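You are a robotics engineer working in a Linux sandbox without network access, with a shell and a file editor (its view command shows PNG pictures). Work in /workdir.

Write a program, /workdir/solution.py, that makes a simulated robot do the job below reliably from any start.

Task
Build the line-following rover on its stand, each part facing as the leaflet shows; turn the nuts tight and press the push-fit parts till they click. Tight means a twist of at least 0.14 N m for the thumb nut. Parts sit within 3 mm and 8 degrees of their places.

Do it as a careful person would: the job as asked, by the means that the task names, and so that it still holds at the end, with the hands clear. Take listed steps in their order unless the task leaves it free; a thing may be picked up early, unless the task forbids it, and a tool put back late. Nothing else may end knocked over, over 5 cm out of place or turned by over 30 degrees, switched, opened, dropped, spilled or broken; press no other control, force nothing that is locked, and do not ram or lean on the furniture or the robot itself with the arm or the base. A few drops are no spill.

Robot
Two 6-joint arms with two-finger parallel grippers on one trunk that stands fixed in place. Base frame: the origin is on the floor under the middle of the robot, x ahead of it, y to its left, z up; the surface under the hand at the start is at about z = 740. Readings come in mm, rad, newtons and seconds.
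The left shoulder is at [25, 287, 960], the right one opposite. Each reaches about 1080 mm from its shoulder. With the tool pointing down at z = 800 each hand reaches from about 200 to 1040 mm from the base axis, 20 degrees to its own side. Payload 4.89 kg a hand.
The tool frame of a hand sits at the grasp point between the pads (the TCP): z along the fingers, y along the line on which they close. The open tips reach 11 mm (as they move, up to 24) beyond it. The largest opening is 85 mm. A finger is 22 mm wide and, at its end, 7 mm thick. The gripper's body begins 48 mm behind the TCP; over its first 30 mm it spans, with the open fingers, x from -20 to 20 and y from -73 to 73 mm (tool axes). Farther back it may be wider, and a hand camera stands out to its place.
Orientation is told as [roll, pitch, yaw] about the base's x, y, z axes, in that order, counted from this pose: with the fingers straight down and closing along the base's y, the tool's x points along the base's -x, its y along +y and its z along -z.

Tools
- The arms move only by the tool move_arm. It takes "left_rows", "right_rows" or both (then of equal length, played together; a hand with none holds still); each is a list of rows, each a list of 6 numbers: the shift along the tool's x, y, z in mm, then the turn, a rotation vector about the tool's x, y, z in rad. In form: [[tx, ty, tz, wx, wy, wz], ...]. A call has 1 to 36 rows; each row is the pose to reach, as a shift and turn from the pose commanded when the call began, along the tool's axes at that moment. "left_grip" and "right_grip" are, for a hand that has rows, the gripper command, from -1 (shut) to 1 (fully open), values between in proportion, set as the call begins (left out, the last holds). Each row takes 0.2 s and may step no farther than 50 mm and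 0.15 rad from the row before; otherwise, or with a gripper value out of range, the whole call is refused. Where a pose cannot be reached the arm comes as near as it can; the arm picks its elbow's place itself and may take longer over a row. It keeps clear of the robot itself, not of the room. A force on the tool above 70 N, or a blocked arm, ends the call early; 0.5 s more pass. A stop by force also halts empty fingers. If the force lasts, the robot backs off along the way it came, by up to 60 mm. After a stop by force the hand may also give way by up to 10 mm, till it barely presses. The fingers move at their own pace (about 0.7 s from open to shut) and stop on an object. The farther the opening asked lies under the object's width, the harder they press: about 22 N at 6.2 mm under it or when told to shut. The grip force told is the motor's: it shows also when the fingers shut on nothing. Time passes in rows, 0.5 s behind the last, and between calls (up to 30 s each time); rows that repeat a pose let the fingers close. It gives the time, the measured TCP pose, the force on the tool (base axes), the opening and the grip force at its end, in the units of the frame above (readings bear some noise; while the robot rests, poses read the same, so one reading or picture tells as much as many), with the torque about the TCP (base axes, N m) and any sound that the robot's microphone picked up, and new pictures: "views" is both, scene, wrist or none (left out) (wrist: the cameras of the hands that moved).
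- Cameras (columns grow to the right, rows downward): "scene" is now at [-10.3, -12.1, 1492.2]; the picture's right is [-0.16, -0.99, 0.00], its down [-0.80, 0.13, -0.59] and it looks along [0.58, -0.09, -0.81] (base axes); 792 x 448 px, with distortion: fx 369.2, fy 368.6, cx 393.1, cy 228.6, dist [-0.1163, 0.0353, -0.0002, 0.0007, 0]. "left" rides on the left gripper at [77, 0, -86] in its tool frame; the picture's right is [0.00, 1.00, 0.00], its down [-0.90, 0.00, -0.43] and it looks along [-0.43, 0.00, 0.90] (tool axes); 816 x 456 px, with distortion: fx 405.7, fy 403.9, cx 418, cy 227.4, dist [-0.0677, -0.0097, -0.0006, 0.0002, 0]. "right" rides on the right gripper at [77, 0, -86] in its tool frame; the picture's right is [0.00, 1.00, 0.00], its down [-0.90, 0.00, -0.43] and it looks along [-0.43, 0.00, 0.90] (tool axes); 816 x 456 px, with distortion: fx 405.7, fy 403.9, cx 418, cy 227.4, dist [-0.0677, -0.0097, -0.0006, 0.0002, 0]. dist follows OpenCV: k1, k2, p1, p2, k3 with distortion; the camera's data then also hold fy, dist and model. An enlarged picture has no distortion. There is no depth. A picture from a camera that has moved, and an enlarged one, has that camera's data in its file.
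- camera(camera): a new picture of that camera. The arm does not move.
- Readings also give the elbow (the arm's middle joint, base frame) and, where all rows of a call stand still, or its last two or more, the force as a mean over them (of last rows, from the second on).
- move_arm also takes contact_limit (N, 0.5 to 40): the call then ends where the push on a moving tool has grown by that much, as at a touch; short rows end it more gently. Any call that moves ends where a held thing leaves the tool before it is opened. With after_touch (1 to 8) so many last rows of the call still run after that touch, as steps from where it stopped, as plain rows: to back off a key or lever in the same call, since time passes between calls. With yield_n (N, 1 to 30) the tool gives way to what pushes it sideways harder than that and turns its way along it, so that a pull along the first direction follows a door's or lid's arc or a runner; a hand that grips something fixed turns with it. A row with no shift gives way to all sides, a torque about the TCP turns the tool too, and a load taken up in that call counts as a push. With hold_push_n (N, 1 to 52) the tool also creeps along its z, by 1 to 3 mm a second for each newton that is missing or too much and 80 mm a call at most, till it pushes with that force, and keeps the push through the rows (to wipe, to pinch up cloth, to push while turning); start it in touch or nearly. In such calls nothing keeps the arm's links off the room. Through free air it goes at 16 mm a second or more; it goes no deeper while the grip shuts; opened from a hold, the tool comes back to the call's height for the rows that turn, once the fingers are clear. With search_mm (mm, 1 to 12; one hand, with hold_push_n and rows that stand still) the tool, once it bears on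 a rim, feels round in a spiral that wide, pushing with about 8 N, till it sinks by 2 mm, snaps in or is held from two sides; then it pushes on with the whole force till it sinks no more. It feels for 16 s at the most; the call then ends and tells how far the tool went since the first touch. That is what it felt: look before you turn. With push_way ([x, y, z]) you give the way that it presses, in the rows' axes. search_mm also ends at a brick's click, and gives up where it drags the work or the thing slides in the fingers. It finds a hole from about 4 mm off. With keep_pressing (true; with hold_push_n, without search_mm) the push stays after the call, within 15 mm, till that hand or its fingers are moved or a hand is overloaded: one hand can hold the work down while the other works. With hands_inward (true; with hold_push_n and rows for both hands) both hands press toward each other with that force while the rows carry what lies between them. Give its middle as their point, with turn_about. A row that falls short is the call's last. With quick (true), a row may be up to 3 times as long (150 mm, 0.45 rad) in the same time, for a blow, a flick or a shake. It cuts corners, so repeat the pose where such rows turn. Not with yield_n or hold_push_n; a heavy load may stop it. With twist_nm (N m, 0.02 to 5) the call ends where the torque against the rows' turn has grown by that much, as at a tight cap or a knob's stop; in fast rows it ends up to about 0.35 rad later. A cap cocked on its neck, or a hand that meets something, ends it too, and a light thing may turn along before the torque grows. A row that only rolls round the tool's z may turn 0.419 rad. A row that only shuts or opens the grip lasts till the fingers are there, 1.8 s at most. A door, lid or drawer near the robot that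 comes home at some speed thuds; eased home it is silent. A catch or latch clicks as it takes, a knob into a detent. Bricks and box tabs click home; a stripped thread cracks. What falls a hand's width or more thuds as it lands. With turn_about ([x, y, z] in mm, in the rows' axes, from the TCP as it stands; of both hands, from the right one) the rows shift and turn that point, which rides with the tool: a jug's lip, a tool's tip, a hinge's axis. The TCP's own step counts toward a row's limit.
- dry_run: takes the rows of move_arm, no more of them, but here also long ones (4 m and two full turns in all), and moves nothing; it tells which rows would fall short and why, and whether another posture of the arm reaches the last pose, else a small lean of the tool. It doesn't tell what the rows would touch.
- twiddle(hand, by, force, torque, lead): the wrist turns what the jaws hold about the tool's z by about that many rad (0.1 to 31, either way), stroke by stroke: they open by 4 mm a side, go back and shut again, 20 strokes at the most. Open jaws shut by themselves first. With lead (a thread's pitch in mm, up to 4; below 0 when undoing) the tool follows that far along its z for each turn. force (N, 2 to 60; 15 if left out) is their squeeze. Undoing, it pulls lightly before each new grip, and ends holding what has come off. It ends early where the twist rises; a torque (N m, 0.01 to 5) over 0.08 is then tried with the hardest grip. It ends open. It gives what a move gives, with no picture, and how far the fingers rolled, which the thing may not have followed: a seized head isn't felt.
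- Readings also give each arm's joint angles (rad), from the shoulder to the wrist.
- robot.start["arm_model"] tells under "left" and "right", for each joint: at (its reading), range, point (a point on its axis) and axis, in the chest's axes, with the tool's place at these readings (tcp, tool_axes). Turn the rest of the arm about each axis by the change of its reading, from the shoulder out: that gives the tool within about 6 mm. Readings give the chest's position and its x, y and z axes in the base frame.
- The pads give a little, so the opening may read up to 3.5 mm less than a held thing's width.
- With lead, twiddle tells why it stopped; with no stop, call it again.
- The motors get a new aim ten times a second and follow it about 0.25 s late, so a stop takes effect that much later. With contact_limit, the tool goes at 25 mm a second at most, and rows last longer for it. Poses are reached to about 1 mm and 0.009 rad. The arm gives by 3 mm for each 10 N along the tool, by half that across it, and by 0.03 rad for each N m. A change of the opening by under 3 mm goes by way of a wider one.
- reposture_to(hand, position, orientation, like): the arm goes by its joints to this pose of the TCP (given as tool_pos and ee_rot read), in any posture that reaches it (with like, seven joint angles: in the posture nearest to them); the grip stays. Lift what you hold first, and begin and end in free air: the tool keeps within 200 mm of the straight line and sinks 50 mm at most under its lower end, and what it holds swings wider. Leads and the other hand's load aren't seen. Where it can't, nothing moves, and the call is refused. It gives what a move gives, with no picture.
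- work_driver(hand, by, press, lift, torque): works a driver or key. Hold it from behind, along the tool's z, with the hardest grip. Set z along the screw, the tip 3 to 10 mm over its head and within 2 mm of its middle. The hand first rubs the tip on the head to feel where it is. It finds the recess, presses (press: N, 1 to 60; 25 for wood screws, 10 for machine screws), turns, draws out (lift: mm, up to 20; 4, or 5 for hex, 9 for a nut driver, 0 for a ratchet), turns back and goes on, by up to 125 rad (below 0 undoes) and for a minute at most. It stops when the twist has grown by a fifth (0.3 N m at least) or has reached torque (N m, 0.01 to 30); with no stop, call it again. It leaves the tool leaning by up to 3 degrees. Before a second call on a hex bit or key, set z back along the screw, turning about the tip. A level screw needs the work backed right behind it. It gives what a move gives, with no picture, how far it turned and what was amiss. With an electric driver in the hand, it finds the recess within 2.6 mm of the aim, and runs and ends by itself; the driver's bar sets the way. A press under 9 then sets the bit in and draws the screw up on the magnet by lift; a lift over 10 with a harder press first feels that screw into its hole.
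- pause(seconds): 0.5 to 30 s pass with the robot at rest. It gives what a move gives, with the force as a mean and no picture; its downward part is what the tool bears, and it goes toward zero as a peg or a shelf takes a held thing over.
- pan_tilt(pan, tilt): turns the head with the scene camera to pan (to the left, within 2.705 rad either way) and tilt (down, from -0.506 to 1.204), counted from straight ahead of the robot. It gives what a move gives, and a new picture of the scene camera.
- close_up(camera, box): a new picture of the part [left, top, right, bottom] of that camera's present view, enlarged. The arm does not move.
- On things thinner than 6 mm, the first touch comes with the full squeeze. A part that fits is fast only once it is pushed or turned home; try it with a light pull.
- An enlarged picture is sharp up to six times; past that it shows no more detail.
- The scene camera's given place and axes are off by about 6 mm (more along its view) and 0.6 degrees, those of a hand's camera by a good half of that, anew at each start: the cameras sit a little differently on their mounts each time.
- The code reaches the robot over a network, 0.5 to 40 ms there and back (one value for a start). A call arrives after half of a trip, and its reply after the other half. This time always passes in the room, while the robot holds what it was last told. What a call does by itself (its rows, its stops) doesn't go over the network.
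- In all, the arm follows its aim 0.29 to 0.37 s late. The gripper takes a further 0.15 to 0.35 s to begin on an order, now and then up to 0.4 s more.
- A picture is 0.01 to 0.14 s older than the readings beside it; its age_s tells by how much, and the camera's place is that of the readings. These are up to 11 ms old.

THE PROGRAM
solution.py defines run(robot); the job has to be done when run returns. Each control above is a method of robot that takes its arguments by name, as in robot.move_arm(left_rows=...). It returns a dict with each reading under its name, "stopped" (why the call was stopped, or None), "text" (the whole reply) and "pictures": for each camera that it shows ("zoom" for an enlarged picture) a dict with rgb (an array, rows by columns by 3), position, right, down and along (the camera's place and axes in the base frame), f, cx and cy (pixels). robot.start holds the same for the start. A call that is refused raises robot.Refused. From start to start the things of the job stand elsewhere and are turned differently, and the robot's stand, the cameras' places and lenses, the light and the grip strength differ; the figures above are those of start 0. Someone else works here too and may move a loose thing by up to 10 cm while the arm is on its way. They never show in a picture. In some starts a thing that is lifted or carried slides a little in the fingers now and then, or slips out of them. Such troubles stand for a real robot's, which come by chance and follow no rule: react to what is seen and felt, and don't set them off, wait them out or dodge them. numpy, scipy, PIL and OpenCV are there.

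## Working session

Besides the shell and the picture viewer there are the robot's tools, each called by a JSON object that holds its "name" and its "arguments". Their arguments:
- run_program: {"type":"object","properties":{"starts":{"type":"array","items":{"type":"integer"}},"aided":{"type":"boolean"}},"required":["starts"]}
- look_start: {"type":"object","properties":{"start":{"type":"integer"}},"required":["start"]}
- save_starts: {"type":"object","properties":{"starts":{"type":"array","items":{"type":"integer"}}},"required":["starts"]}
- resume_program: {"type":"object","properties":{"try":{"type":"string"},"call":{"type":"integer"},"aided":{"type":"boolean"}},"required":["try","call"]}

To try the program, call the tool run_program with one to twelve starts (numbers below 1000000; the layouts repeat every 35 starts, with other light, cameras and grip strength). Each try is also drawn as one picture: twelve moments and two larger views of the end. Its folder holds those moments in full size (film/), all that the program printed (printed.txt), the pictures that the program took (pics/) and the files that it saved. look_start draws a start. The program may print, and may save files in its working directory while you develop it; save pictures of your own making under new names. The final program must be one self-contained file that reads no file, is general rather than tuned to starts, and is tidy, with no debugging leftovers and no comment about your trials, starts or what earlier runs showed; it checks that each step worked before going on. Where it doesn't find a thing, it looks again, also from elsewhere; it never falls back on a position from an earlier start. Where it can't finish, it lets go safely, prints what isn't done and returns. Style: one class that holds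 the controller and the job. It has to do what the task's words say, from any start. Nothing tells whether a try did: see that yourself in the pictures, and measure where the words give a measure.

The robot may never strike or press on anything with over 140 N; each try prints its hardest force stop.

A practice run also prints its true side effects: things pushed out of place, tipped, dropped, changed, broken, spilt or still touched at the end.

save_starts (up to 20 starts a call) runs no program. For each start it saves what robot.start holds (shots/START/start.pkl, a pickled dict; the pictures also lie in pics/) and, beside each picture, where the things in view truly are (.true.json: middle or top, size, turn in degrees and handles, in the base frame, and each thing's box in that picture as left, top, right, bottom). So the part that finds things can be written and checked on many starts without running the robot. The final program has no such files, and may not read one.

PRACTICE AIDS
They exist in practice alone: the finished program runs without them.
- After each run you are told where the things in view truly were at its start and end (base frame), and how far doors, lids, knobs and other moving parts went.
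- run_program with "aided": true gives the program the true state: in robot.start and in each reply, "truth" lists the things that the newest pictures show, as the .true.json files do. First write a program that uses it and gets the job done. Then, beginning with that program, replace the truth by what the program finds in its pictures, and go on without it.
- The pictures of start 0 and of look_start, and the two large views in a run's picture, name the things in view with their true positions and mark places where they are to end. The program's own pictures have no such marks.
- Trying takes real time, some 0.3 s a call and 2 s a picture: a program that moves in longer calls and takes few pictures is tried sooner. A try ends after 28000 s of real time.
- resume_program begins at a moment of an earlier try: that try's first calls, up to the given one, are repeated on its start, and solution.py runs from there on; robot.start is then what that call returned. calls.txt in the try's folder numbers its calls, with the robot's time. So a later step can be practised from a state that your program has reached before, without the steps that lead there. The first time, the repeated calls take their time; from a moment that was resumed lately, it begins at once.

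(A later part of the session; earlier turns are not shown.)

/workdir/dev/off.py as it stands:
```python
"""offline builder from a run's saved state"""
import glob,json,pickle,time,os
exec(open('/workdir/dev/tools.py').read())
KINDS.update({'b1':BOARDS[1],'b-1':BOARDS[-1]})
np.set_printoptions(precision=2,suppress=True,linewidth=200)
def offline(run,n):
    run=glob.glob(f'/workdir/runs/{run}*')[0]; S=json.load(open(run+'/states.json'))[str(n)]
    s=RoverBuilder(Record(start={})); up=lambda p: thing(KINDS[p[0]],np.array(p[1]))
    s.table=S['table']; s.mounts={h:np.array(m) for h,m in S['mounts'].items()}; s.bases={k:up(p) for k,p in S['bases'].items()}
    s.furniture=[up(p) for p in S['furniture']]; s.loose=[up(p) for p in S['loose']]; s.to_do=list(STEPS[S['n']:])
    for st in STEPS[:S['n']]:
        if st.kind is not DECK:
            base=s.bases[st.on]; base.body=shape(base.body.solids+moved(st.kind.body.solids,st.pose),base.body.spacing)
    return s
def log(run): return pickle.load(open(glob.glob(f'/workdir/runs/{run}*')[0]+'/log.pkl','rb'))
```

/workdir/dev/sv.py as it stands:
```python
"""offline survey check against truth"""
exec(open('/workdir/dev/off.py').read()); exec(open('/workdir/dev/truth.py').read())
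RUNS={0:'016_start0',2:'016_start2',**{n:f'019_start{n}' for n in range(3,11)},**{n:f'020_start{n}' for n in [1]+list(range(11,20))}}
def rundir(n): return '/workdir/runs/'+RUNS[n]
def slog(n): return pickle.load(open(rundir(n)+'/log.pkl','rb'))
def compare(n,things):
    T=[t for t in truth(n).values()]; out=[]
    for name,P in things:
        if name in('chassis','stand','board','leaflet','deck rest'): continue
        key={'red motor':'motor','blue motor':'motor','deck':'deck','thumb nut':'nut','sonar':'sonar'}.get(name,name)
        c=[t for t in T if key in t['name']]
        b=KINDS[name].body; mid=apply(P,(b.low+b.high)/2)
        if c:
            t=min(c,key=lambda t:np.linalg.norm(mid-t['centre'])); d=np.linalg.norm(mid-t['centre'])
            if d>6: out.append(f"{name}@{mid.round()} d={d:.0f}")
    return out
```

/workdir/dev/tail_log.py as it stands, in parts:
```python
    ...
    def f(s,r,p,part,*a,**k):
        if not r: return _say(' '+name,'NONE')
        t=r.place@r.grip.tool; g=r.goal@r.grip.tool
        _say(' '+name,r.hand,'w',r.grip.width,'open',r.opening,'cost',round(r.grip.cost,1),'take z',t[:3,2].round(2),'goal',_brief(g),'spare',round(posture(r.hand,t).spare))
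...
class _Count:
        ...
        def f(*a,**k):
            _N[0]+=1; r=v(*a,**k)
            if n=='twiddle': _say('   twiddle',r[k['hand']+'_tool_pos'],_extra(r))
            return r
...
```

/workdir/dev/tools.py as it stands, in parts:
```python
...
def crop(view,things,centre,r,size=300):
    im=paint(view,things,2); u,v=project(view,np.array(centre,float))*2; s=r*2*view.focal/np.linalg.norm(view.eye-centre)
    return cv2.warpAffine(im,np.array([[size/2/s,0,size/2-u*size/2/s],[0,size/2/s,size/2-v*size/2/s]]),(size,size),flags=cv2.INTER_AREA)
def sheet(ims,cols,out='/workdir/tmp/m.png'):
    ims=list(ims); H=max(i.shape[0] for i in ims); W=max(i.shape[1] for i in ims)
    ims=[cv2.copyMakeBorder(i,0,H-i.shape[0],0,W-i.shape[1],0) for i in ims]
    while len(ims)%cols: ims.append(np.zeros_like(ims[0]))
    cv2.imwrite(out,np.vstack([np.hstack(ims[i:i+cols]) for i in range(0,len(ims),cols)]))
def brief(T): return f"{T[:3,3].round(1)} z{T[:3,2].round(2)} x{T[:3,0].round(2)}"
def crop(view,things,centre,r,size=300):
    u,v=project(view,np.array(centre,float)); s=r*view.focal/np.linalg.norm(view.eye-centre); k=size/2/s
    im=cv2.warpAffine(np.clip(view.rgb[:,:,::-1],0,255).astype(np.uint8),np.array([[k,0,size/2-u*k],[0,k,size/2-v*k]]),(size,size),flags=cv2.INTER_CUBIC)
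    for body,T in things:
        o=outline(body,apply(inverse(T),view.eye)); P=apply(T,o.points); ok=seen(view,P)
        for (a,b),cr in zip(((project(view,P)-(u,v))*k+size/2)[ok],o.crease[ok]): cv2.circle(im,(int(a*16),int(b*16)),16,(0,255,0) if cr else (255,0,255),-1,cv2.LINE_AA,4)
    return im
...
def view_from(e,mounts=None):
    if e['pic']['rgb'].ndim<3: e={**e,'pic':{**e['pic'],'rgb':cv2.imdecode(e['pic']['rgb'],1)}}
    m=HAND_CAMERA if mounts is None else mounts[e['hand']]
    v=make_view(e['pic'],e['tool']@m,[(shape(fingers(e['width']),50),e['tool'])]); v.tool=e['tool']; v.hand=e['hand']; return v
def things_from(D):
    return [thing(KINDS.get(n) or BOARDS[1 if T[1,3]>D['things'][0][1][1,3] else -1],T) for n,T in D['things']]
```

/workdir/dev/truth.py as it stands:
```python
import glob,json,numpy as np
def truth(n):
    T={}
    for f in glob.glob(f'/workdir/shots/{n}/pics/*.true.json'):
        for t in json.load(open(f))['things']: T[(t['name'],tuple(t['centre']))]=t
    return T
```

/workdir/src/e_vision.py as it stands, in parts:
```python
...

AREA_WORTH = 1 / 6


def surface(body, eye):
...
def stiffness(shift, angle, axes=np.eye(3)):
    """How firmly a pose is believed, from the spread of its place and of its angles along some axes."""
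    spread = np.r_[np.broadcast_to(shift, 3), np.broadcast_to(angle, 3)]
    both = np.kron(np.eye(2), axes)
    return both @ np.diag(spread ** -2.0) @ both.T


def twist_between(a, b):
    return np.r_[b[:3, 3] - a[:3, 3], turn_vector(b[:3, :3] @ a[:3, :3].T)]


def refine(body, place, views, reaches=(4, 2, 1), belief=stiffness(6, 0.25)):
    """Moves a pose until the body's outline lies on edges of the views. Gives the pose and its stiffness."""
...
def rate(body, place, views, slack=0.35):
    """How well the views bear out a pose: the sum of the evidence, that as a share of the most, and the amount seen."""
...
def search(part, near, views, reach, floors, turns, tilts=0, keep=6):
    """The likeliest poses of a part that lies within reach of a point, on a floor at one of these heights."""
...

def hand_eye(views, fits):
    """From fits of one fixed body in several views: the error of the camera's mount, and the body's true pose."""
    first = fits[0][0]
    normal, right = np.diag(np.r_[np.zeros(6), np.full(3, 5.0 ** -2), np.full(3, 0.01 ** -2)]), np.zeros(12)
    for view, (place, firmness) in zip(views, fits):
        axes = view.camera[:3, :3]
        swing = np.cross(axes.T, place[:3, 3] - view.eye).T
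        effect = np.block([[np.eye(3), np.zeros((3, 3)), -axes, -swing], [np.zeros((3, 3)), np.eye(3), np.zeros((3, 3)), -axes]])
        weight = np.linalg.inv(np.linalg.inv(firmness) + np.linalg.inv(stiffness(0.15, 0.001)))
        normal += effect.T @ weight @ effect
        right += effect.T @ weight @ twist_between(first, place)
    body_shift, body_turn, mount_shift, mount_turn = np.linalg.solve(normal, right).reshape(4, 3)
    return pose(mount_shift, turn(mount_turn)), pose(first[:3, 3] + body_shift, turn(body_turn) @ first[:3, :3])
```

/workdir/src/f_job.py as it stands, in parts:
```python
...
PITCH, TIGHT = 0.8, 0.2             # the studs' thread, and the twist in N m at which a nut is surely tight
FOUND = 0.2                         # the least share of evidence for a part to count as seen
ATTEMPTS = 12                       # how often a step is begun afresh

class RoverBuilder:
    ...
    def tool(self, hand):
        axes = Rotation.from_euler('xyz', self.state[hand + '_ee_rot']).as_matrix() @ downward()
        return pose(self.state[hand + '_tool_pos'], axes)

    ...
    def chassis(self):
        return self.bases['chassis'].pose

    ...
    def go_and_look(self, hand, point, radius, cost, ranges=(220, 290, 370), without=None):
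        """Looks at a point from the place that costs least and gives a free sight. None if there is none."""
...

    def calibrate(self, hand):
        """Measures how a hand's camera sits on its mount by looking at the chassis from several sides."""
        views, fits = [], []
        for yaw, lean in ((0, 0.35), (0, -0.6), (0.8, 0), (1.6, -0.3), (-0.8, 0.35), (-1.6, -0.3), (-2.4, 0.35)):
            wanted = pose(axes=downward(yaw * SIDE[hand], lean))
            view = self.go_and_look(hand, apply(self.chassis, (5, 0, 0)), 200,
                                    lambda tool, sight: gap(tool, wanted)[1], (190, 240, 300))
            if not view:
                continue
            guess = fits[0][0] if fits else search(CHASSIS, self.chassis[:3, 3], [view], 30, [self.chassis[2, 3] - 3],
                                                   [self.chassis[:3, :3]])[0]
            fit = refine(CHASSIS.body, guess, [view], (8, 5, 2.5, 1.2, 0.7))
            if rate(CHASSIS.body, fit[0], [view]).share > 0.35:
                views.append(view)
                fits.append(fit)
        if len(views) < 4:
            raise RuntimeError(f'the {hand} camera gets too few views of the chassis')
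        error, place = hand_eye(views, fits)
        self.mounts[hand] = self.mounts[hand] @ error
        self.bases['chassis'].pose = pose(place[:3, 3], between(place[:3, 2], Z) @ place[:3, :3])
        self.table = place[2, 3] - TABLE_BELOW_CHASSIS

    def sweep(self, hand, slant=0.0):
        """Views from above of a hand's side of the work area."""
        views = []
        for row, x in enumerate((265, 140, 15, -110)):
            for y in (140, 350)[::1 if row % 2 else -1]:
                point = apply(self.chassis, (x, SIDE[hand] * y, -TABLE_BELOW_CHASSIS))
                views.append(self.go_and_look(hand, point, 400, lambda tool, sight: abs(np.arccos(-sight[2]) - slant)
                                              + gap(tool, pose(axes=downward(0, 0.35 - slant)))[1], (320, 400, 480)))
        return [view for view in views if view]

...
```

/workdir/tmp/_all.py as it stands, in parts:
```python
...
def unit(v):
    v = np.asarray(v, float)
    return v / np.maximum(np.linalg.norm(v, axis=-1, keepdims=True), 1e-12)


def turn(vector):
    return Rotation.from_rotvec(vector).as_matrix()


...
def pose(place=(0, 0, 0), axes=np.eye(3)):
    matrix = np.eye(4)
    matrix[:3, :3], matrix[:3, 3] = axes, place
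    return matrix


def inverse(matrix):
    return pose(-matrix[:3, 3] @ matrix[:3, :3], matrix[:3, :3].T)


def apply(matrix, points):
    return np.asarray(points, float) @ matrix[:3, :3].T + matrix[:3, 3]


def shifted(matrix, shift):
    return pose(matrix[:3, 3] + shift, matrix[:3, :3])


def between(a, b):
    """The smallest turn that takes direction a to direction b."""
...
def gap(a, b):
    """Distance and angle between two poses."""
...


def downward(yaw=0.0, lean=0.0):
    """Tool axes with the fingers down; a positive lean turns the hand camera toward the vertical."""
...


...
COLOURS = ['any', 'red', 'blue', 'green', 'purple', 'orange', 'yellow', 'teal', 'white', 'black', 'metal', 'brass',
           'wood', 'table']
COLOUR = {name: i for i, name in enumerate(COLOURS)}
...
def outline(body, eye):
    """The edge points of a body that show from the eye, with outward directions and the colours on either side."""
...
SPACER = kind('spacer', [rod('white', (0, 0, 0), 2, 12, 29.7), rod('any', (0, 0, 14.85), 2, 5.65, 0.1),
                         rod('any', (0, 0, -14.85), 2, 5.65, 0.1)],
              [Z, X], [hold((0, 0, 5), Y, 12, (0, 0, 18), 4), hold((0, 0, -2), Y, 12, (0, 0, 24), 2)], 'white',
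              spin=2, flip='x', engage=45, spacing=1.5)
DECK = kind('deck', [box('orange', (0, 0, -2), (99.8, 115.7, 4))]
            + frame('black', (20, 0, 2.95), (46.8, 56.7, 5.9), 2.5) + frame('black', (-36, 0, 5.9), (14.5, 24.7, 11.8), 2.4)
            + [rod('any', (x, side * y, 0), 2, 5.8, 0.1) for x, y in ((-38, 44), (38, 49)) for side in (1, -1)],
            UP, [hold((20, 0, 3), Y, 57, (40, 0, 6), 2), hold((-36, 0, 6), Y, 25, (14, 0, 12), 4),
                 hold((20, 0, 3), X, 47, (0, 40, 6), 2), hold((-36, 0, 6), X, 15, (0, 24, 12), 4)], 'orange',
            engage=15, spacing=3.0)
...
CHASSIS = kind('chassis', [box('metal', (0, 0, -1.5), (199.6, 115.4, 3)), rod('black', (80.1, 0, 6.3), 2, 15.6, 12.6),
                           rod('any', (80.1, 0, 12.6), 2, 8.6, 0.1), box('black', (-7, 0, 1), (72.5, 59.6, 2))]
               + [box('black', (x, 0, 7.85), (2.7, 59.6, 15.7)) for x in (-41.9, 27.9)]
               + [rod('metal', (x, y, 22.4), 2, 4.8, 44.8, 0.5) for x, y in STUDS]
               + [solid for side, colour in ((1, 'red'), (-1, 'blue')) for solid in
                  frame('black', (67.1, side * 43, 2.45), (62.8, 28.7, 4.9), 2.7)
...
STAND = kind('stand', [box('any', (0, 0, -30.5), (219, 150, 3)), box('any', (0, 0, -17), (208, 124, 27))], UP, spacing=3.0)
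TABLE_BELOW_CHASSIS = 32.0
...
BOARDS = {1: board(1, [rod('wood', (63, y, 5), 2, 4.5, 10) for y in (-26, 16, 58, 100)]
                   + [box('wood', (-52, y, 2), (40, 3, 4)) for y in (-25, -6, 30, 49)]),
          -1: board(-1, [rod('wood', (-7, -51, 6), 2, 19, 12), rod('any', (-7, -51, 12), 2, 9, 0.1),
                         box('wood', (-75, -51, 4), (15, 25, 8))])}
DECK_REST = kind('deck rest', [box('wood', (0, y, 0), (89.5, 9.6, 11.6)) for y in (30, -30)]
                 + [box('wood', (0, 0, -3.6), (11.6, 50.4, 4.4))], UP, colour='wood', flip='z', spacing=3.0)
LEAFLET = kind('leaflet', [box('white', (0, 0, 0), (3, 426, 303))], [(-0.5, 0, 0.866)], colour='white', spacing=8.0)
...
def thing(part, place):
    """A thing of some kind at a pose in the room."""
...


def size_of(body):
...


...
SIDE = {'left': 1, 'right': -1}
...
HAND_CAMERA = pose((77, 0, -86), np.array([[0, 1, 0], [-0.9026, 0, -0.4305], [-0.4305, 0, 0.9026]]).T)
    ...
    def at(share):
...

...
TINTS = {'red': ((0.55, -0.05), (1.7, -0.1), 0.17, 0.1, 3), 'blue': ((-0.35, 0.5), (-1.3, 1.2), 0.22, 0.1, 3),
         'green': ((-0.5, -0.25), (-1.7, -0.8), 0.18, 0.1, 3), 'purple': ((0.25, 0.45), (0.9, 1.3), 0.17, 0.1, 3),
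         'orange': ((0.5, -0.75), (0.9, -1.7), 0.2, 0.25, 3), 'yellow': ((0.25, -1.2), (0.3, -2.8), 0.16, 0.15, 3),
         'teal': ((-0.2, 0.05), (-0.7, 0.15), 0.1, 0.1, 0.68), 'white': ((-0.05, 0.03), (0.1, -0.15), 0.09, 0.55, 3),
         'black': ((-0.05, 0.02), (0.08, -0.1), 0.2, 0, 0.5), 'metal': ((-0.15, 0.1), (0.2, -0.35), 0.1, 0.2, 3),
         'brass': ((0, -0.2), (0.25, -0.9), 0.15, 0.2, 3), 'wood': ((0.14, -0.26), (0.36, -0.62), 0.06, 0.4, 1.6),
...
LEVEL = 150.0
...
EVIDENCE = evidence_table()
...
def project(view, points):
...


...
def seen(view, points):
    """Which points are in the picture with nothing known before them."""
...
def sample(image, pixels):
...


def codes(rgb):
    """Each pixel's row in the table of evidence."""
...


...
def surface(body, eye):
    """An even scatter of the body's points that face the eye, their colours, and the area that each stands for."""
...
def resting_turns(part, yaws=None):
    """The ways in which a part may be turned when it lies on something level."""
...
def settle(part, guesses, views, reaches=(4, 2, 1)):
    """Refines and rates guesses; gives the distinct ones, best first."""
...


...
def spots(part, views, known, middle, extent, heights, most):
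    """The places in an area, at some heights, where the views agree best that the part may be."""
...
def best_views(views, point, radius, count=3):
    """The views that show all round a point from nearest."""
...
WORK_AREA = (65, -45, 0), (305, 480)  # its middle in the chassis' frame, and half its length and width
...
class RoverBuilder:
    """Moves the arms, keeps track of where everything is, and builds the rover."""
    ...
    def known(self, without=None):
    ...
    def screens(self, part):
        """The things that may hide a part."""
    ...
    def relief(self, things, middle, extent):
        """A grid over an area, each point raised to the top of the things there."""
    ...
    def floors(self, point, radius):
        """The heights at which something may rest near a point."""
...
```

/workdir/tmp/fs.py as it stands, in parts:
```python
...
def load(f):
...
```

View /workdir/tmp/m.png

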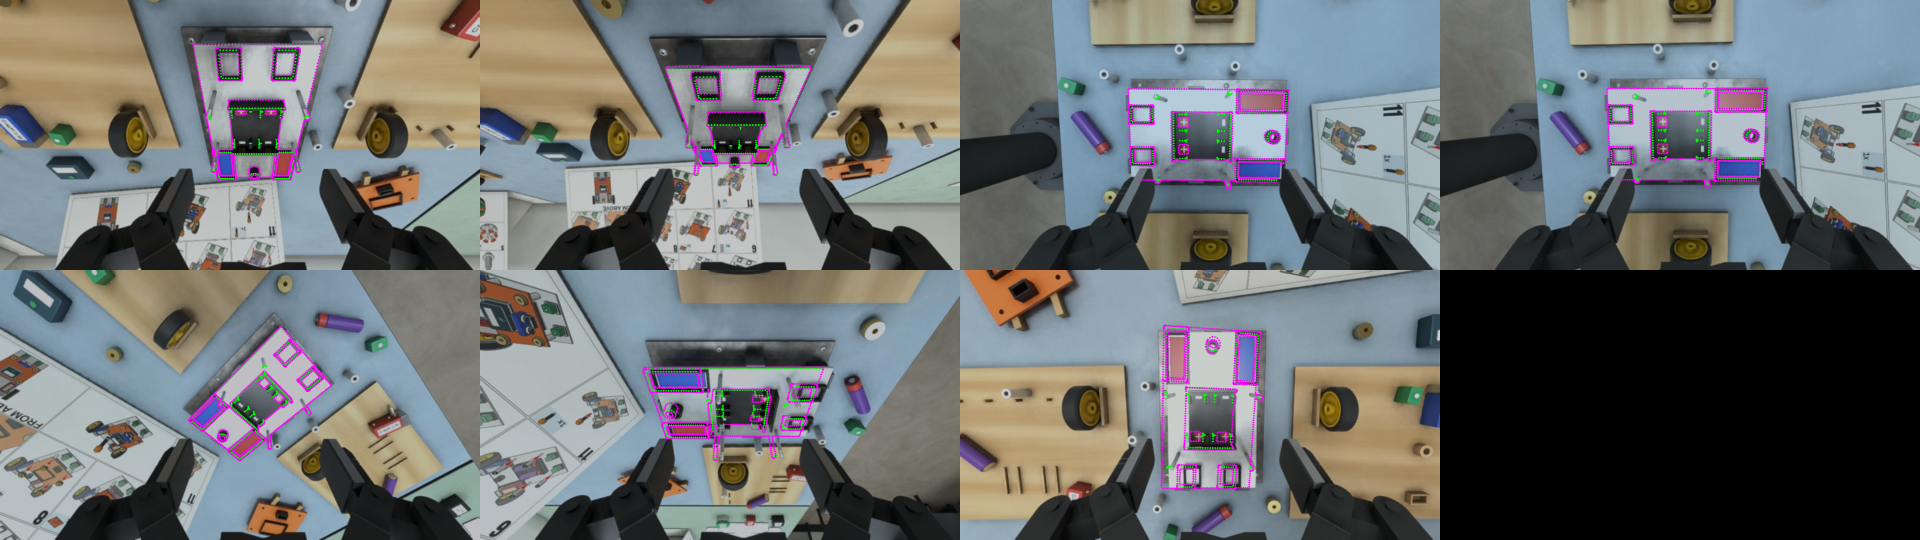

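```bash
cd /workdir && python - <<'E'
def sub(f,a,b,n=1):
    s=open(f).read(); assert s.count(a)>=1,(f,a); open(f,'w').write(s.replace(a,b,n))
s=open('src/e_vision.py').read()
s=s[:s.index('def hand_eye')]+'''def hand_eye(views, fits):
    """From fits of one fixed body in several views: the error of the camera's mount, and the body's true pose."""
    first, effects, weights = fits[0][0], [], []
    for view, (place, firmness) in zip(views, fits):
        axes, none = view.camera[:3, :3], np.zeros((3, 3))
        swing = np.cross(axes.T, place[:3, 3] - view.eye).T
        effects.append(np.block([[np.eye(3), none, -axes, -swing], [none, np.eye(3), none, -axes]]))
        weights.append(np.linalg.inv(np.linalg.inv(firmness) + np.linalg.inv(stiffness(0.15, 0.001))))
    twists, trust = [twist_between(first, place) for place, _ in fits], np.ones(len(fits))
    for _ in range(6):
        normal = np.diag(np.r_[np.zeros(6), np.full(3, 5.0 ** -2), np.full(3, 0.01 ** -2)])
        normal += sum(t * e.T @ w @ e for t, e, w in zip(trust, effects, weights))
        solution = np.linalg.solve(normal, sum(t * e.T @ w @ d for t, e, w, d in zip(trust, effects, weights, twists)))
        misses = [d - e @ solution for e, d in zip(effects, twists)]
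        trust = np.array([1 / (1 + m @ w @ m / 40) for m, w in zip(misses, weights)])
    body_shift, body_turn, mount_shift, mount_turn = solution.reshape(4, 3)
    return pose(mount_shift, turn(mount_turn)), pose(first[:3, 3] + body_shift, turn(body_turn) @ first[:3, :3])


def true_mount(views, mount, place):
    """A hand camera's mount and the chassis' pose, from rough ones and views of it. None if too few views show it."""
    for reach in (30, 6):
        shown, fits = [], []
        for view in views:
            view.camera = view.tool @ mount
            view.eye = view.camera[:3, 3]
            guess = search(CHASSIS, place[:3, 3], [view], reach, [place[2, 3] - 3], [place[:3, :3]])[0]
            fit = refine(CHASSIS.body, guess, [view], (5, 2.5, 1.2, 0.7))
            if rate(CHASSIS.body, fit[0], [view]).share > FOUND:
                shown.append(view)
                fits.append(fit)
        if len(shown) < 4:
            return None
        error, place = hand_eye(shown, fits)
        mount, place = mount @ error, pose(place[:3, 3], between(place[:3, 2], Z) @ place[:3, :3])
    return mount, place
'''
s=s.replace("AREA_WORTH = 1 / 6\n","AREA_WORTH = 1 / 6\nFOUND = 0.2  # the least share of evidence for a thing to count as seen\n")
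open('src/e_vision.py','w').write(s)
s=open('src/f_job.py').read()
a=s.index('    def calibrate'); b=s.index('    def sweep')
s=s[:a]+'''    def calibrate(self, hand):
        """Measures how a hand's camera sits on its mount by looking at the chassis from several sides."""
        views = []
        for ranges in ((190, 240, 300), (260, 330, 400)):
            for yaw, lean in ((0, 0.35), (0, -0.6), (0.8, 0), (1.6, -0.3), (-0.8, 0.35), (-1.6, -0.3), (-2.4, 0.35)):
                wanted = pose(axes=downward(yaw * SIDE[hand], lean))
                views.append(self.go_and_look(hand, apply(self.chassis, (5, 0, 0)), 200,
                                              lambda tool, sight: gap(tool, wanted)[1], ranges))
            found = true_mount([view for view in views if view], self.mounts[hand], self.chassis)
            if found:
                self.mounts[hand], self.bases['chassis'].pose = found
                self.table = self.chassis[2, 3] - TABLE_BELOW_CHASSIS
                return
        raise RuntimeError(f'the {hand} camera gets too few views of the chassis')

'''+s[b:]
s=s.replace("FOUND = 0.2                         # the least share of evidence for a part to count as seen\n","")
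open('src/f_job.py','w').write(s)
E
cat > tmp/cal.py <<'E'
exec(open('/workdir/dev/sv.py').read())
import sys
for n in map(int,sys.argv[1:]):
    L=slog(n); ch=shifted(L['things'][0][1],(5,-5,0))
    for hand in SIDE:
        V=[view_from(e) for e in L['log'] if e['hand']==hand and e['radius']==200][:7]
        if not V: continue
        t=time.time(); r=true_mount(V,HAND_CAMERA,ch); t=time.time()-t
        if not r: print(n,hand,'FAIL'); continue
        m,p=r; res=[];sh=[]
        for v in V:
            v.camera=v.tool@m; v.eye=v.camera[:3,3]; q=refine(CHASSIS.body,p,[v],(1.2,.7))[0]; sh.append(rate(CHASSIS.body,p,[v]).share)
            res.append(np.linalg.norm(np.cross((q-p)[:3,3],unit(p[:3,3]-v.eye))))
        print(n,hand,p[:3,3],'vs old',(twist_between(L['mounts'][hand],m)*[1,1,1,57,57,57]).round(1),'res',round(max(res),2),'share',round(min(sh),2),round(t,1))
E
(python tmp/cal.py 0 1 2 3 4 5 6 7 8 9 > tmp/o1 &  python tmp/cal.py 10 11 12 13 14 15 16 17 18 19 > tmp/o2; wait); cat tmp/o1 tmp/o2
```

```text
0 left [585.    -9.95 771.83] vs old [-0.  0.  0.  0.  0.  0.] res 0.27 share 0.49 5.2
0 right [584.86 -10.05 772.02] vs old [-0. -0. -0.  0.  0. -0.] res 0.19 share 0.49 5.0
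1 left [685.09  -9.76 771.96] vs old [-0. -0. -0. -0.  0. -0.] res 0.31 share 0.51 4.9
1 right [685.02  -9.8  771.85] vs old [-0. -0. -0.  0.  0. -0.] res 0.19 share 0.49 4.7
2 left [585.04  89.79 771.95] vs old [ 0. -0.  0. -0. -0. -0.] res 0.2 share 0.46 5.0
2 right [585.11  89.89 771.76] vs old [-0. -0. -0. -0.  0. -0.] res 0.14 share 0.52 4.8
3 left [735.03 140.13 771.82] vs old [-0. -0. -0. -0.  0. -0.] res 0.18 share 0.48 5.2
3 right [734.95 139.94 771.92] vs old [ 0. -0. -0. -0. -0. -0.] res 0.11 share 0.5 5.9
4 left [685.01  40.09 771.94] vs old [ 0. -0. -0. -0.  0. -0.] res 0.28 share 0.49 5.3
4 right [685.05  40.17 771.99] vs old [-0.  0.  0.  0.  0.  0.] res 0.23 share 0.48 5.2
5 left [584.71 -60.06 771.93] vs old [ 0. -0. -0. -0. -0. -0.] res 0.23 share 0.45 5.6
5 right [584.8  -60.03 771.9 ] vs old [-0. -0. -0.  0.  0. -0.] res 0.2 share 0.46 5.3
6 left [585.01 -60.17 772.03] vs old [ 0. -0.  0. -0. -0. -0.] res 0.43 share 0.46 5.6
6 right [585.02 -60.12 772.24] vs old [-0. -0.  0. -0.  0.  0.] res 0.13 share 0.47 4.9
7 left [685.11 -10.1  771.97] vs old [-0. -0.  0. -0.  0.  0.] res 0.15 share 0.42 5.0
7 right [685.04 -10.07 771.85] vs old [-0. -0. -0. -0.  0. -0.] res 0.24 share 0.48 5.2
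8 left [585.03 -10.16 772.05] vs old [-0.  0. -0.  0.  0.  0.] res 0.16 share 0.46 5.2
8 right [585.13 -10.04 772.02] vs old [-0. -0. -0. -0.  0. -0.] res 0.19 share 0.47 5.5
9 left [634.92  90.07 772.12] vs old [-0. -0.  0. -0.  0. -0.] res 0.21 share 0.45 5.9
9 right [634.89  90.12 772.2 ] vs old [-0. -0.  0. -0.  0. -0.] res 0.26 share 0.45 5.1
10 left [634.94 -10.02 772.07] vs old [ 0.  0.  0. -0.  0.  0.] res 0.33 share 0.48 5.1
10 right [635.03 -10.05 771.62] vs old [-0.1 -0.   0.   0.   0.  -0. ] res 0.19 share 0.52 4.6
11 left [734.81 -10.   771.85] vs old [ 0. -0.  0. -0. -0. -0.] res 0.22 share 0.49 5.0
11 right [734.85 -10.14 771.86] vs old [-0. -0. -0. -0.  0. -0.] res 0.16 share 0.46 4.6
12 left [634.99  90.27 771.92] vs old [-0.2  0.1 -0.1  0.   0.   0. ] res 0.26 share 0.46 4.5
12 right [634.91  90.26 771.87] vs old [-0. -0. -0. -0.  0. -0.] res 0.19 share 0.48 5.0
13 left [735.22  -9.84 772.17] vs old [-0.1  0.5 -0.3  0.  -0.   0.1] res 0.23 share 0.49 4.7
13 right [735.12  -9.8  772.15] vs old [-0. -0. -0. -0.  0.  0.] res 0.11 share 0.44 6.1
14 left [684.99  39.93 771.98] vs old [-0.  -0.  -0.1 -0.   0.  -0. ] res 0.33 share 0.44 5.5
14 right [684.99  39.96 772.05] vs old [ 0. -0. -0. -0. -0. -0.] res 0.18 share 0.47 5.3
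15 left [734.89 -60.04 772.16] vs old [ 0.  0. -0.  0. -0.  0.] res 0.19 share 0.48 5.6
15 right [734.93 -60.08 772.03] vs old [-0. -0. -0.  0.  0. -0.] res 0.18 share 0.49 5.2
16 left [734.96 -59.92 772.35] vs old [ 0.  -0.8  0.5 -0.1  0.  -0.2] res 0.16 share 0.48 5.7
16 right [735.03 -59.88 772.03] vs old [-0. -0. -0. -0.  0.  0.] res 0.37 share 0.46 5.4
17 right [784.96 140.15 771.97] vs old [ 6.  -4.9 -6.6  0.2 -0.  -0. ] res 0.29 share 0.22 5.2
18 left [684.77  89.99 772.02] vs old [-0. -0. -0. -0.  0.  0.] res 0.22 share 0.49 5.6
18 right [684.75  89.9  771.92] vs old [-0. -0.  0. -0.  0. -0.] res 0.15 share 0.46 5.7
19 left [735.02 -10.21 772.38] vs old [-0.  0. -0.  0.  0.  0.] res 0.14 share 0.46 5.7
19 right [735.24 -10.12 771.91] vs old [-0.  -0.1 -0.  -0.   0.  -0. ] res 0.35 share 0.5 6.3
```

```bash
cd /workdir && cat >> dev/sv.py <<'E'
def builder(n):
    """a builder with chassis and furniture found, and the sweep's views"""
    L=slog(n); s=RoverBuilder(Record(start={})); s.mounts=L['mounts']; s.table=L['table']; th=things_from(L)
    s.bases={'chassis':th[0]}; s.furniture=[t for t in th[1:] if t.kind in (LEAFLET,STAND,*BOARDS.values())]
    s.old=[t for t in th[1:] if all(t is not f for f in s.furniture)]
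    return s,[view_from(e,L['mounts']) for e in L['log'][:30] if e['radius']==400]
E
cat > tmp/a.py <<'E'
exec(open('/workdir/dev/sv.py').read())
ims=[]
for n in (0,6,7,14):
    s,V=builder(n); s.loose=[t for t in s.old if t.kind is not SPACER]
    middle, extent = apply(s.chassis, WORK_AREA[0]), WORK_AREA[1]
    P=spots(SPACER,V,s.known(),middle,extent,[s.table+12],30)
    for t in truth(n).values():
        if 'spacer' in t['name']:
            c=np.array(t['centre']); d=[np.hypot(*(p-c)[:2]) for p in P]; k=int(np.argmin(d))
            ch=best_views(V,c,16); f=settle(SPACER,search(SPACER,c,ch,16,s.floors(c,16),resting_turns(SPACER),tilts=1,keep=3),ch)[0]
            print(n,c,'rank',k,round(d[k]),brief(f.pose),round(f.share,2),round(f.total))
            ims.append(crop(ch[0],[],c,30,160)); ims.append(crop(ch[1],[],c,30,160))
sheet(ims,8)
E
python tmp/a.py
```

```text
0 [440.  47. 755.] rank 13 2 [439.2  46.7 755.3] z[ 0.01 -0.01  1.  ] x[ 1.    0.09 -0.01] 0.52 196
0 [716. 307. 755.] rank 11 2 [716.5 305.7 755. ] z[-0.01  0.1   0.99] x[ 0.99  0.15 -0.  ] 0.43 136
0 [451. 333. 763.] rank 1 1 [450.8 332.9 762.9] z[-0.01 -0.01  1.  ] x[ 1.   -0.03  0.01] 0.6 208
0 [437.  86. 755.] rank 12 4 [436.9  85.9 755.4] z[ 0.01 -0.    1.  ] x[ 1.    0.04 -0.01] 0.44 164
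6 [582.  40. 755.] rank 11 3 [581.9  39.7 755.5] z[0.01 0.01 1.  ] x[ 1.   -0.02 -0.01] 0.67 224
6 [724.  80. 755.] rank 12 3 [724.6  80.  754.1] z[-0.05  0.01  1.  ] x[1.   0.   0.05] 0.45 127
6 [410. 250. 746.] rank 0 0 [409.6 249.8 746.4] z[-1.   -0.03  0.07] x[ 0.07 -0.15  0.99] 0.35 147
6 [843. 217. 755.] rank 10 3 [842.9 217.  755.1] z[-0.01 -0.01  1.  ] x[ 1.   -0.03  0.01] 0.45 178
7 [649. 334. 763.] rank 2 2 [649.2 334.1 762.8] z[ 0.   -0.01  1.  ] x[ 1.   -0.04 -0.  ] 0.59 204
7 [620. 116. 763.] rank 3 1 [620.  115.8 763.2] z[0.02 0.01 1.  ] x[ 1.    0.   -0.02] 0.64 225
7 [620.  81. 755.] rank 3 36 [620.6  80.7 755.2] z[-0.01 -0.    1.  ] x[1.   0.05 0.01] 0.55 199
7 [856.  57. 755.] rank 14 2 [855.5  56.7 755. ] z[-0.   -0.01  1.  ] x[ 1.   -0.02  0.  ] 0.35 141
14 [790. 173. 755.] rank 7 1 [788.8 173.3 755.9] z[0.03 0.01 1.  ] x[ 1.   -0.   -0.03] 0.33 108
14 [497. 272. 755.] rank 11 2 [496.8 272.1 754.9] z[ 0.01 -0.01  1.  ] x[ 1.   -0.03 -0.01] 0.58 136
14 [730. 129. 755.] rank 13 1 [732.4 126.  755.4] z[-0.19  0.18  0.97] x[ 0.98 -0.03  0.2 ] 0.43 117
14 [654. 321. 763.] rank 2 1 [654.3 321.2 763.3] z[-0.01 -0.01  1.  ] x[ 1.   -0.    0.01] 0.55 195
```

View /workdir/tmp/m.png

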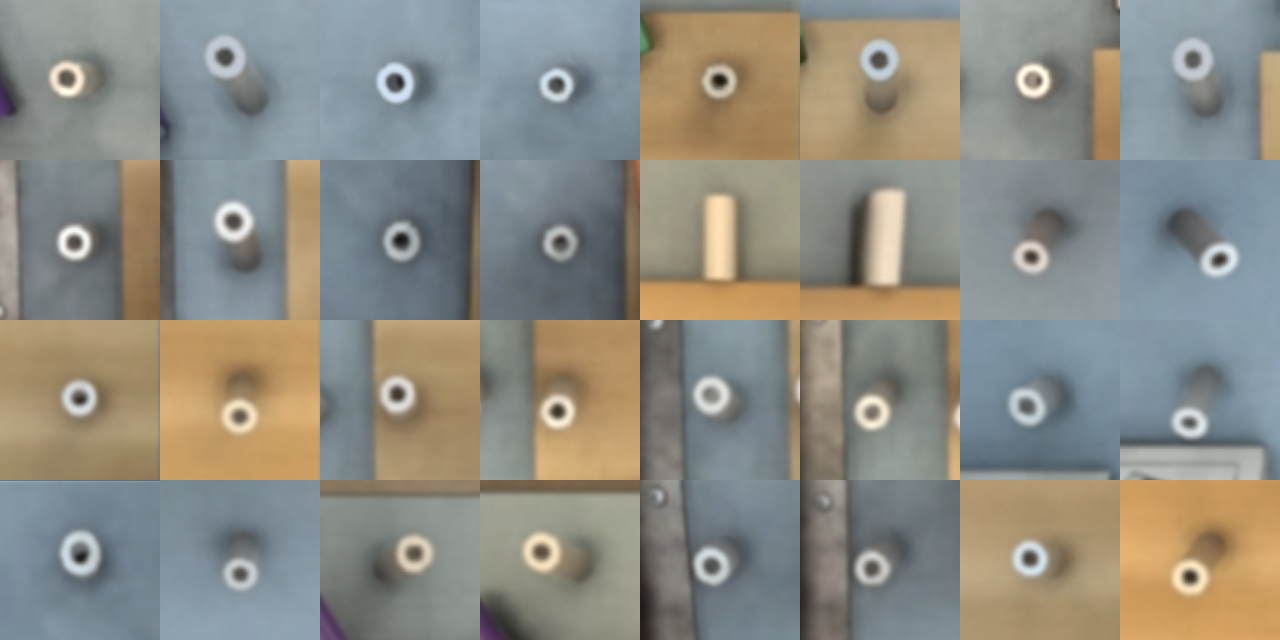

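```bash
cd /workdir && cat > tmp/a.py <<'E'
exec(open('/workdir/dev/sv.py').read())
ims=[]
for n in (6,10,15,7,8):
    s,V=builder(n)
    middle, extent = apply(s.chassis, WORK_AREA[0]), WORK_AREA[1]
    P=spots(DECK,V,s.known(),middle,extent,[s.table+12],6)
    t=[t for t in truth(n).values() if 'deck' in t['name']][0]; c=np.array(t['centre']); print(n,t['centre'],t['yaw'],t.get('tilt'),[p[:2] for p in P[:3]])
    size=size_of(DECK.body); p=P[0]; ch=best_views(V,p,30); print(s.floors(p,size))
    G=search(DECK,p,ch,8+0.5*size,s.floors(p,size),resting_turns(DECK),tilts=1,keep=3)
    F=settle(DECK,G,ch)
    for g in G: print('   g',brief(g))
    for f in F: print('   f',brief(f.pose),round(f.share,2),round(f.total))
    for v in ch: ims.append(crop(v,[(DECK.body,F[0].pose)],c,110,300))
sheet(ims,6)
E
python tmp/a.py
```

```text
6 [727.0, 163.0, 760.0] -172.0 0 [array([692.46, 152.27]), array([767.46, 169.77])]
[740.04 743.96 747.88]
   g [728.8 163.8 751.9] z[0. 0. 1.] x[-0. -1.  0.]
   g [727.2 165.5 766. ] z[0.26 0.15 0.96] x[ 0.02 -0.99  0.15]
   g [728.8 162.2 762.5] z[ 0.   -0.3   0.96] x[-0.   -0.96 -0.3 ]
   f [727.4 162.5 756.3] z[0. 0. 1.] x[ 0.14 -0.99  0.  ] 0.16 1381
10 [772.0, 202.0, 760.0] 93.0 0 [array([794.86, 164.87]), array([754.86, 204.87])]
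[740.08]
   g [771.7 204.5 744.1] z[0. 0. 1.] x[-1.  0.  0.]
   g [768.4 201.2 765.2] z[-0.26  0.15  0.96] x[-0.97 -0.02 -0.26]
   g [768.4 201.2 761. ] z[ 0.   -0.3   0.96] x[-1.  0.  0.]
   f [771.6 202.  756.6] z[-0.01  0.    1.  ] x[-1.   -0.05 -0.  ] 0.16 1480
15 [1012.0, 89.0, 755.0] -175.0 7 [array([979.77, 102.26])]
[740.15]
   g [996.3  89.  766.2] z[0.26 0.15 0.96] x[ 0.02 -0.99  0.15]
   g [1007.8   90.7  758.7] z[0.   0.3  0.96] x[-0.   -0.96  0.3 ]
   g [997.9  92.4 766.2] z[0.26 0.15 0.96] x[-0.02  0.99 -0.15]
   f [998.1  88.5 765. ] z[0.17 0.08 0.98] x[ 0.01 -1.    0.08] 0.28 1668
   f [1008.9   88.7  758.9] z[-0.01  0.21  0.98] x[ 0.02 -0.98  0.21] 0.11 758
   f [1000.4   92.1  763. ] z[0.2  0.15 0.97] x[-0.09  0.99 -0.13] 0.11 599
7 [884.0, 196.0, 759.0] 163.0 10 [array([887.59, 182.35])]
[739.97]
   g [885.9 195.6 744. ] z[0. 0. 1.] x[-0.26 -0.97  0.  ]
   g [879.3 195.6 762.5] z[ 0.   -0.3   0.96] x[-0.26 -0.92 -0.29]
   g [881.  202.2 766.3] z[0.26 0.15 0.96] x[-0.23 -0.95  0.21]
   f [883.2 196.4 755.6] z[ 0.16 -0.08  0.98] x[-0.29 -0.96 -0.03] 0.59 4826
   f [880. 201. 766.] z[0.22 0.18 0.96] x[-0.25 -0.94  0.24] 0.04 294
8 [787.0, 152.0, 760.0] 178.0 0 [array([792.44, 134.69])]
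[740.01]
   g [782.5 154.5 766. ] z[-0.26  0.15  0.96] x[-0.02 -0.99  0.15]
   g [790.8 151.2 744. ] z[0. 0. 1.] x[-0. -1.  0.]
   g [784.2 152.9 758.6] z[ 0.   -0.3   0.96] x[-0.   -0.96 -0.3 ]
   f [786.3 151.8 756.7] z[ 0. -0.  1.] x[-0.04 -1.   -0.  ] 0.26 2314
```

View /workdir/tmp/m.png

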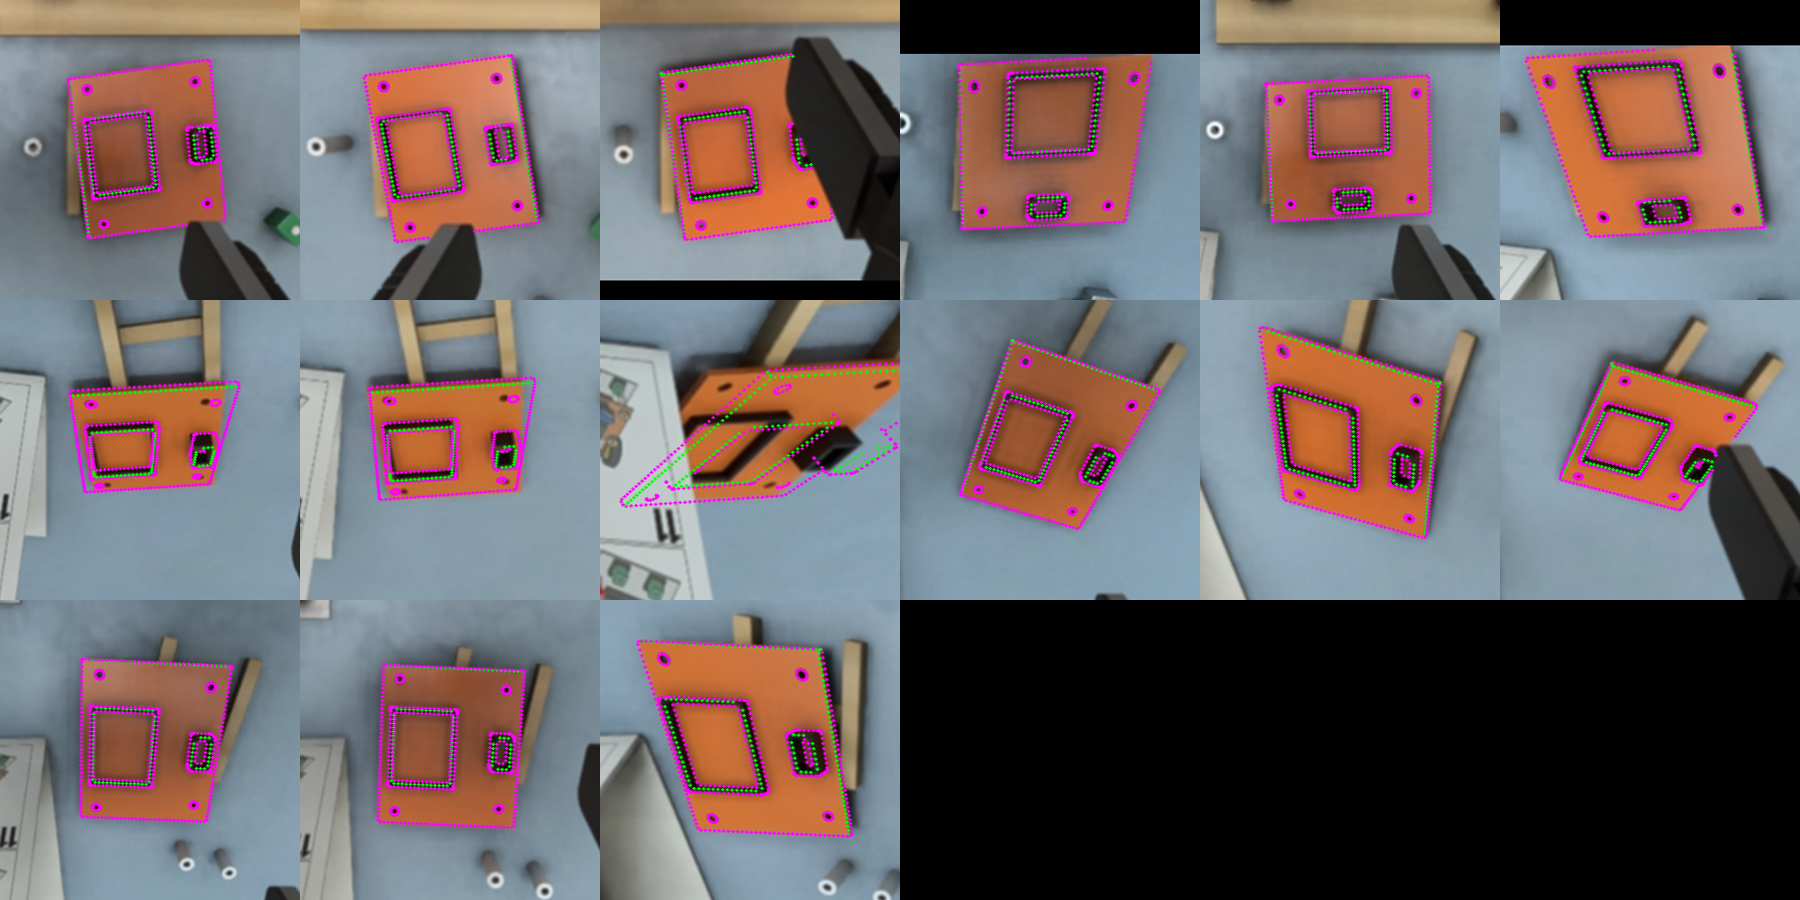

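```bash
cd /workdir && cat > tmp/col.py <<'E'
exec(open('/workdir/dev/sv.py').read())
import collections
S=collections.defaultdict(list)
for n in range(20):
    if n==17: continue
    s,V=builder(n); L=slog(n); V+=[view_from(e,L['mounts']) for e in L['log'][:30] if e['radius']==200][::2]
    parts=[t for t in s.old if not (t.kind is DECK and n==15)]
    if n==6: parts.append(thing(DECK,pose([727.4,162.5,756.3],turn(Z*np.arctan2(-.99,.14)))))
    if n==10: parts.append(thing(DECK,pose([771.6,202,756.6],turn(Z*np.arctan2(-.05,-1)))))
    s.loose=parts
    for t in parts+[s.bases['chassis']]+[f for f in s.furniture if f.kind in BOARDS.values()]:
        if t.kind is DECK_REST: continue
        for v in V:
            if np.linalg.norm(v.eye-t.pose[:3,3])>480: continue
            eye=apply(inverse(t.pose),v.eye); P,C,_=surface(t.body,eye); W=apply(t.pose,P)
            base=v.screens; v.screens=base+[(o.body,o.pose) for o in s.screens(t) if o is not t and o.kind is not STAND]; ok=seen(v,W); v.screens=base
            if ok.sum()<20: continue
            E=project(v,apply(t.pose,outline(t.body,eye).points)); px=project(v,W)
            if len(E): ok&=np.linalg.norm(px[:,None]-E[None],axis=2).min(1)>2.0
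            rgb=sample(v.rgb,px[None])[0]
            for c in np.unique(C[ok]):
                k=np.nonzero(ok&(C==c))[0]; k=k[np.linspace(0,len(k)-1,min(len(k),25)).astype(int)]
                S[COLOURS[c]].append(np.c_[rgb[k],np.full(len(k),n),np.full(len(k),list(KINDS.values()).index(t.kind))])
    # table
    rng=np.random.default_rng(n); G=s.relief(s.known(),apply(s.chassis,(0,-30,0)),(180,400)); free=cv2.dilate(G[...,2].astype(np.float32),np.ones((9,9)))<s.table+1; G=G[free]
    for v in V:
        P=G[rng.choice(len(G),60)]; ok=seen(v,P)
        if ok.any(): S['table'].append(np.c_[sample(v.rgb,project(v,P[ok])[None])[0],np.full(ok.sum(),n),np.zeros(ok.sum())])
pickle.dump({k:np.concatenate(v) for k,v in S.items()},open('tmp/col.pkl','wb'))
E
time python tmp/col.py; cat > tmp/col2.py <<'E'
exec(open('/workdir/dev/sv.py').read())
S=pickle.load(open('tmp/col.pkl','rb')); ims=[]
for name in COLOURS[1:]:
    rgb=S[name][:,:3]; tint=np.log((rgb[:,[0,2]]+6)/(rgb[:,1:2]+6)); br=rgb@[.33,.47,.2]/LEVEL
    ev=EVIDENCE[codes(rgb),COLOUR[name]]
    print(name,len(rgb),'ev',ev.mean().round(2),'neg',(ev<0).mean().round(2),'bright',np.percentile(br,[1,5,50,95,99]).round(2),'worst layouts',np.sort([ev[S[name][:,3]==n].mean() for n in np.unique(S[name][:,3])])[:3])
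    im=np.full((400,400,3),255,np.uint8); f=lambda t:tuple(np.int32(np.round([200+t[0]*85,150-t[1]*85])))
    for k in range(-3,4): cv2.line(im,f((k,-3)),f((k,3)),(220,220,220)); cv2.line(im,f((-3,k)),f((3,k)),(220,220,220))
    cv2.line(im,f((0,-3)),f((0,3)),(150,150,150)); cv2.line(im,f((-3,0)),f((3,0)),(150,150,150))
    H=np.zeros((400,400),np.float32); p=np.clip(np.c_[200+tint[:,0]*85,150-tint[:,1]*85].round().astype(int),0,399); np.add.at(H,(p[:,1],p[:,0]),1)
    H=cv2.GaussianBlur(H,(0,0),1); a=np.clip(np.sqrt(H/np.percentile(H[H>0.01],97)),0,1)[...,None]; im=(im*(1-a)+a*np.array([0,0,0])).astype(np.uint8)
    s,e,w,_,_=TINTS[name]; 
    cv2.line(im,f(s),f(e),(0,0,255)); cv2.circle(im,f(s),int(w*85*1.12),(0,0,255)); cv2.circle(im,f(e),int(w*85*1.12),(0,0,255)); cv2.putText(im,name,(5,20),0,.6,(0,0,0)); ims.append(im)
sheet(ims,5)
E
python tmp/col2.py
```

```text
red 13822 ev 0.74 neg 0.13 bright [0.23 0.29 0.64 0.89 1.13] worst layouts [0.59 0.61 0.63]
blue 11370 ev 0.74 neg 0.08 bright [0.21 0.27 0.57 1.   1.15] worst layouts [0.62 0.65 0.65]
green 7820 ev 0.7 neg 0.14 bright [0.2  0.26 0.63 0.93 1.06] worst layouts [0.24 0.43 0.53]
purple 7660 ev 0.79 neg 0.06 bright [0.22 0.31 0.57 0.83 1.01] worst layouts [0.69 0.71 0.71]
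orange 8318 ev 0.34 neg 0.31 bright [0.44 0.56 0.84 1.09 1.31] worst layouts [0.17 0.19 0.19]
yellow 10354 ev 0.72 neg 0.14 bright [0.2  0.26 0.48 0.71 0.83] worst layouts [0.62 0.64 0.67]
teal 4166 ev 0.45 neg 0.22 bright [0.16 0.21 0.42 0.72 0.86] worst layouts [0.25 0.3  0.31]
white 24494 ev 0.47 neg 0.15 bright [0.45 0.54 1.05 1.66 1.82] worst layouts [0.34 0.36 0.38]
black 28240 ev 0.54 neg 0.23 bright [0.05 0.11 0.27 0.62 0.92] worst layouts [0.39 0.41 0.44]
metal 20193 ev 0.33 neg 0.32 bright [0.38 0.48 0.95 1.73 1.92] worst layouts [0.25 0.28 0.29]
brass 17805 ev 0.7 neg 0.08 bright [0.31 0.41 0.66 1.69 2.01] worst layouts [0.59 0.62 0.64]
wood 12818 ev 0.86 neg 0.04 bright [0.35 0.59 1.01 1.22 1.3 ] worst layouts [0.76 0.79 0.82]
table 11783 ev 0.91 neg 0.03 bright [0.38 0.78 1.05 1.19 1.27] worst layouts [0.83 0.88 0.88]
real	3m1.727s
user	2m44.934s
sys	0m2.960s
```

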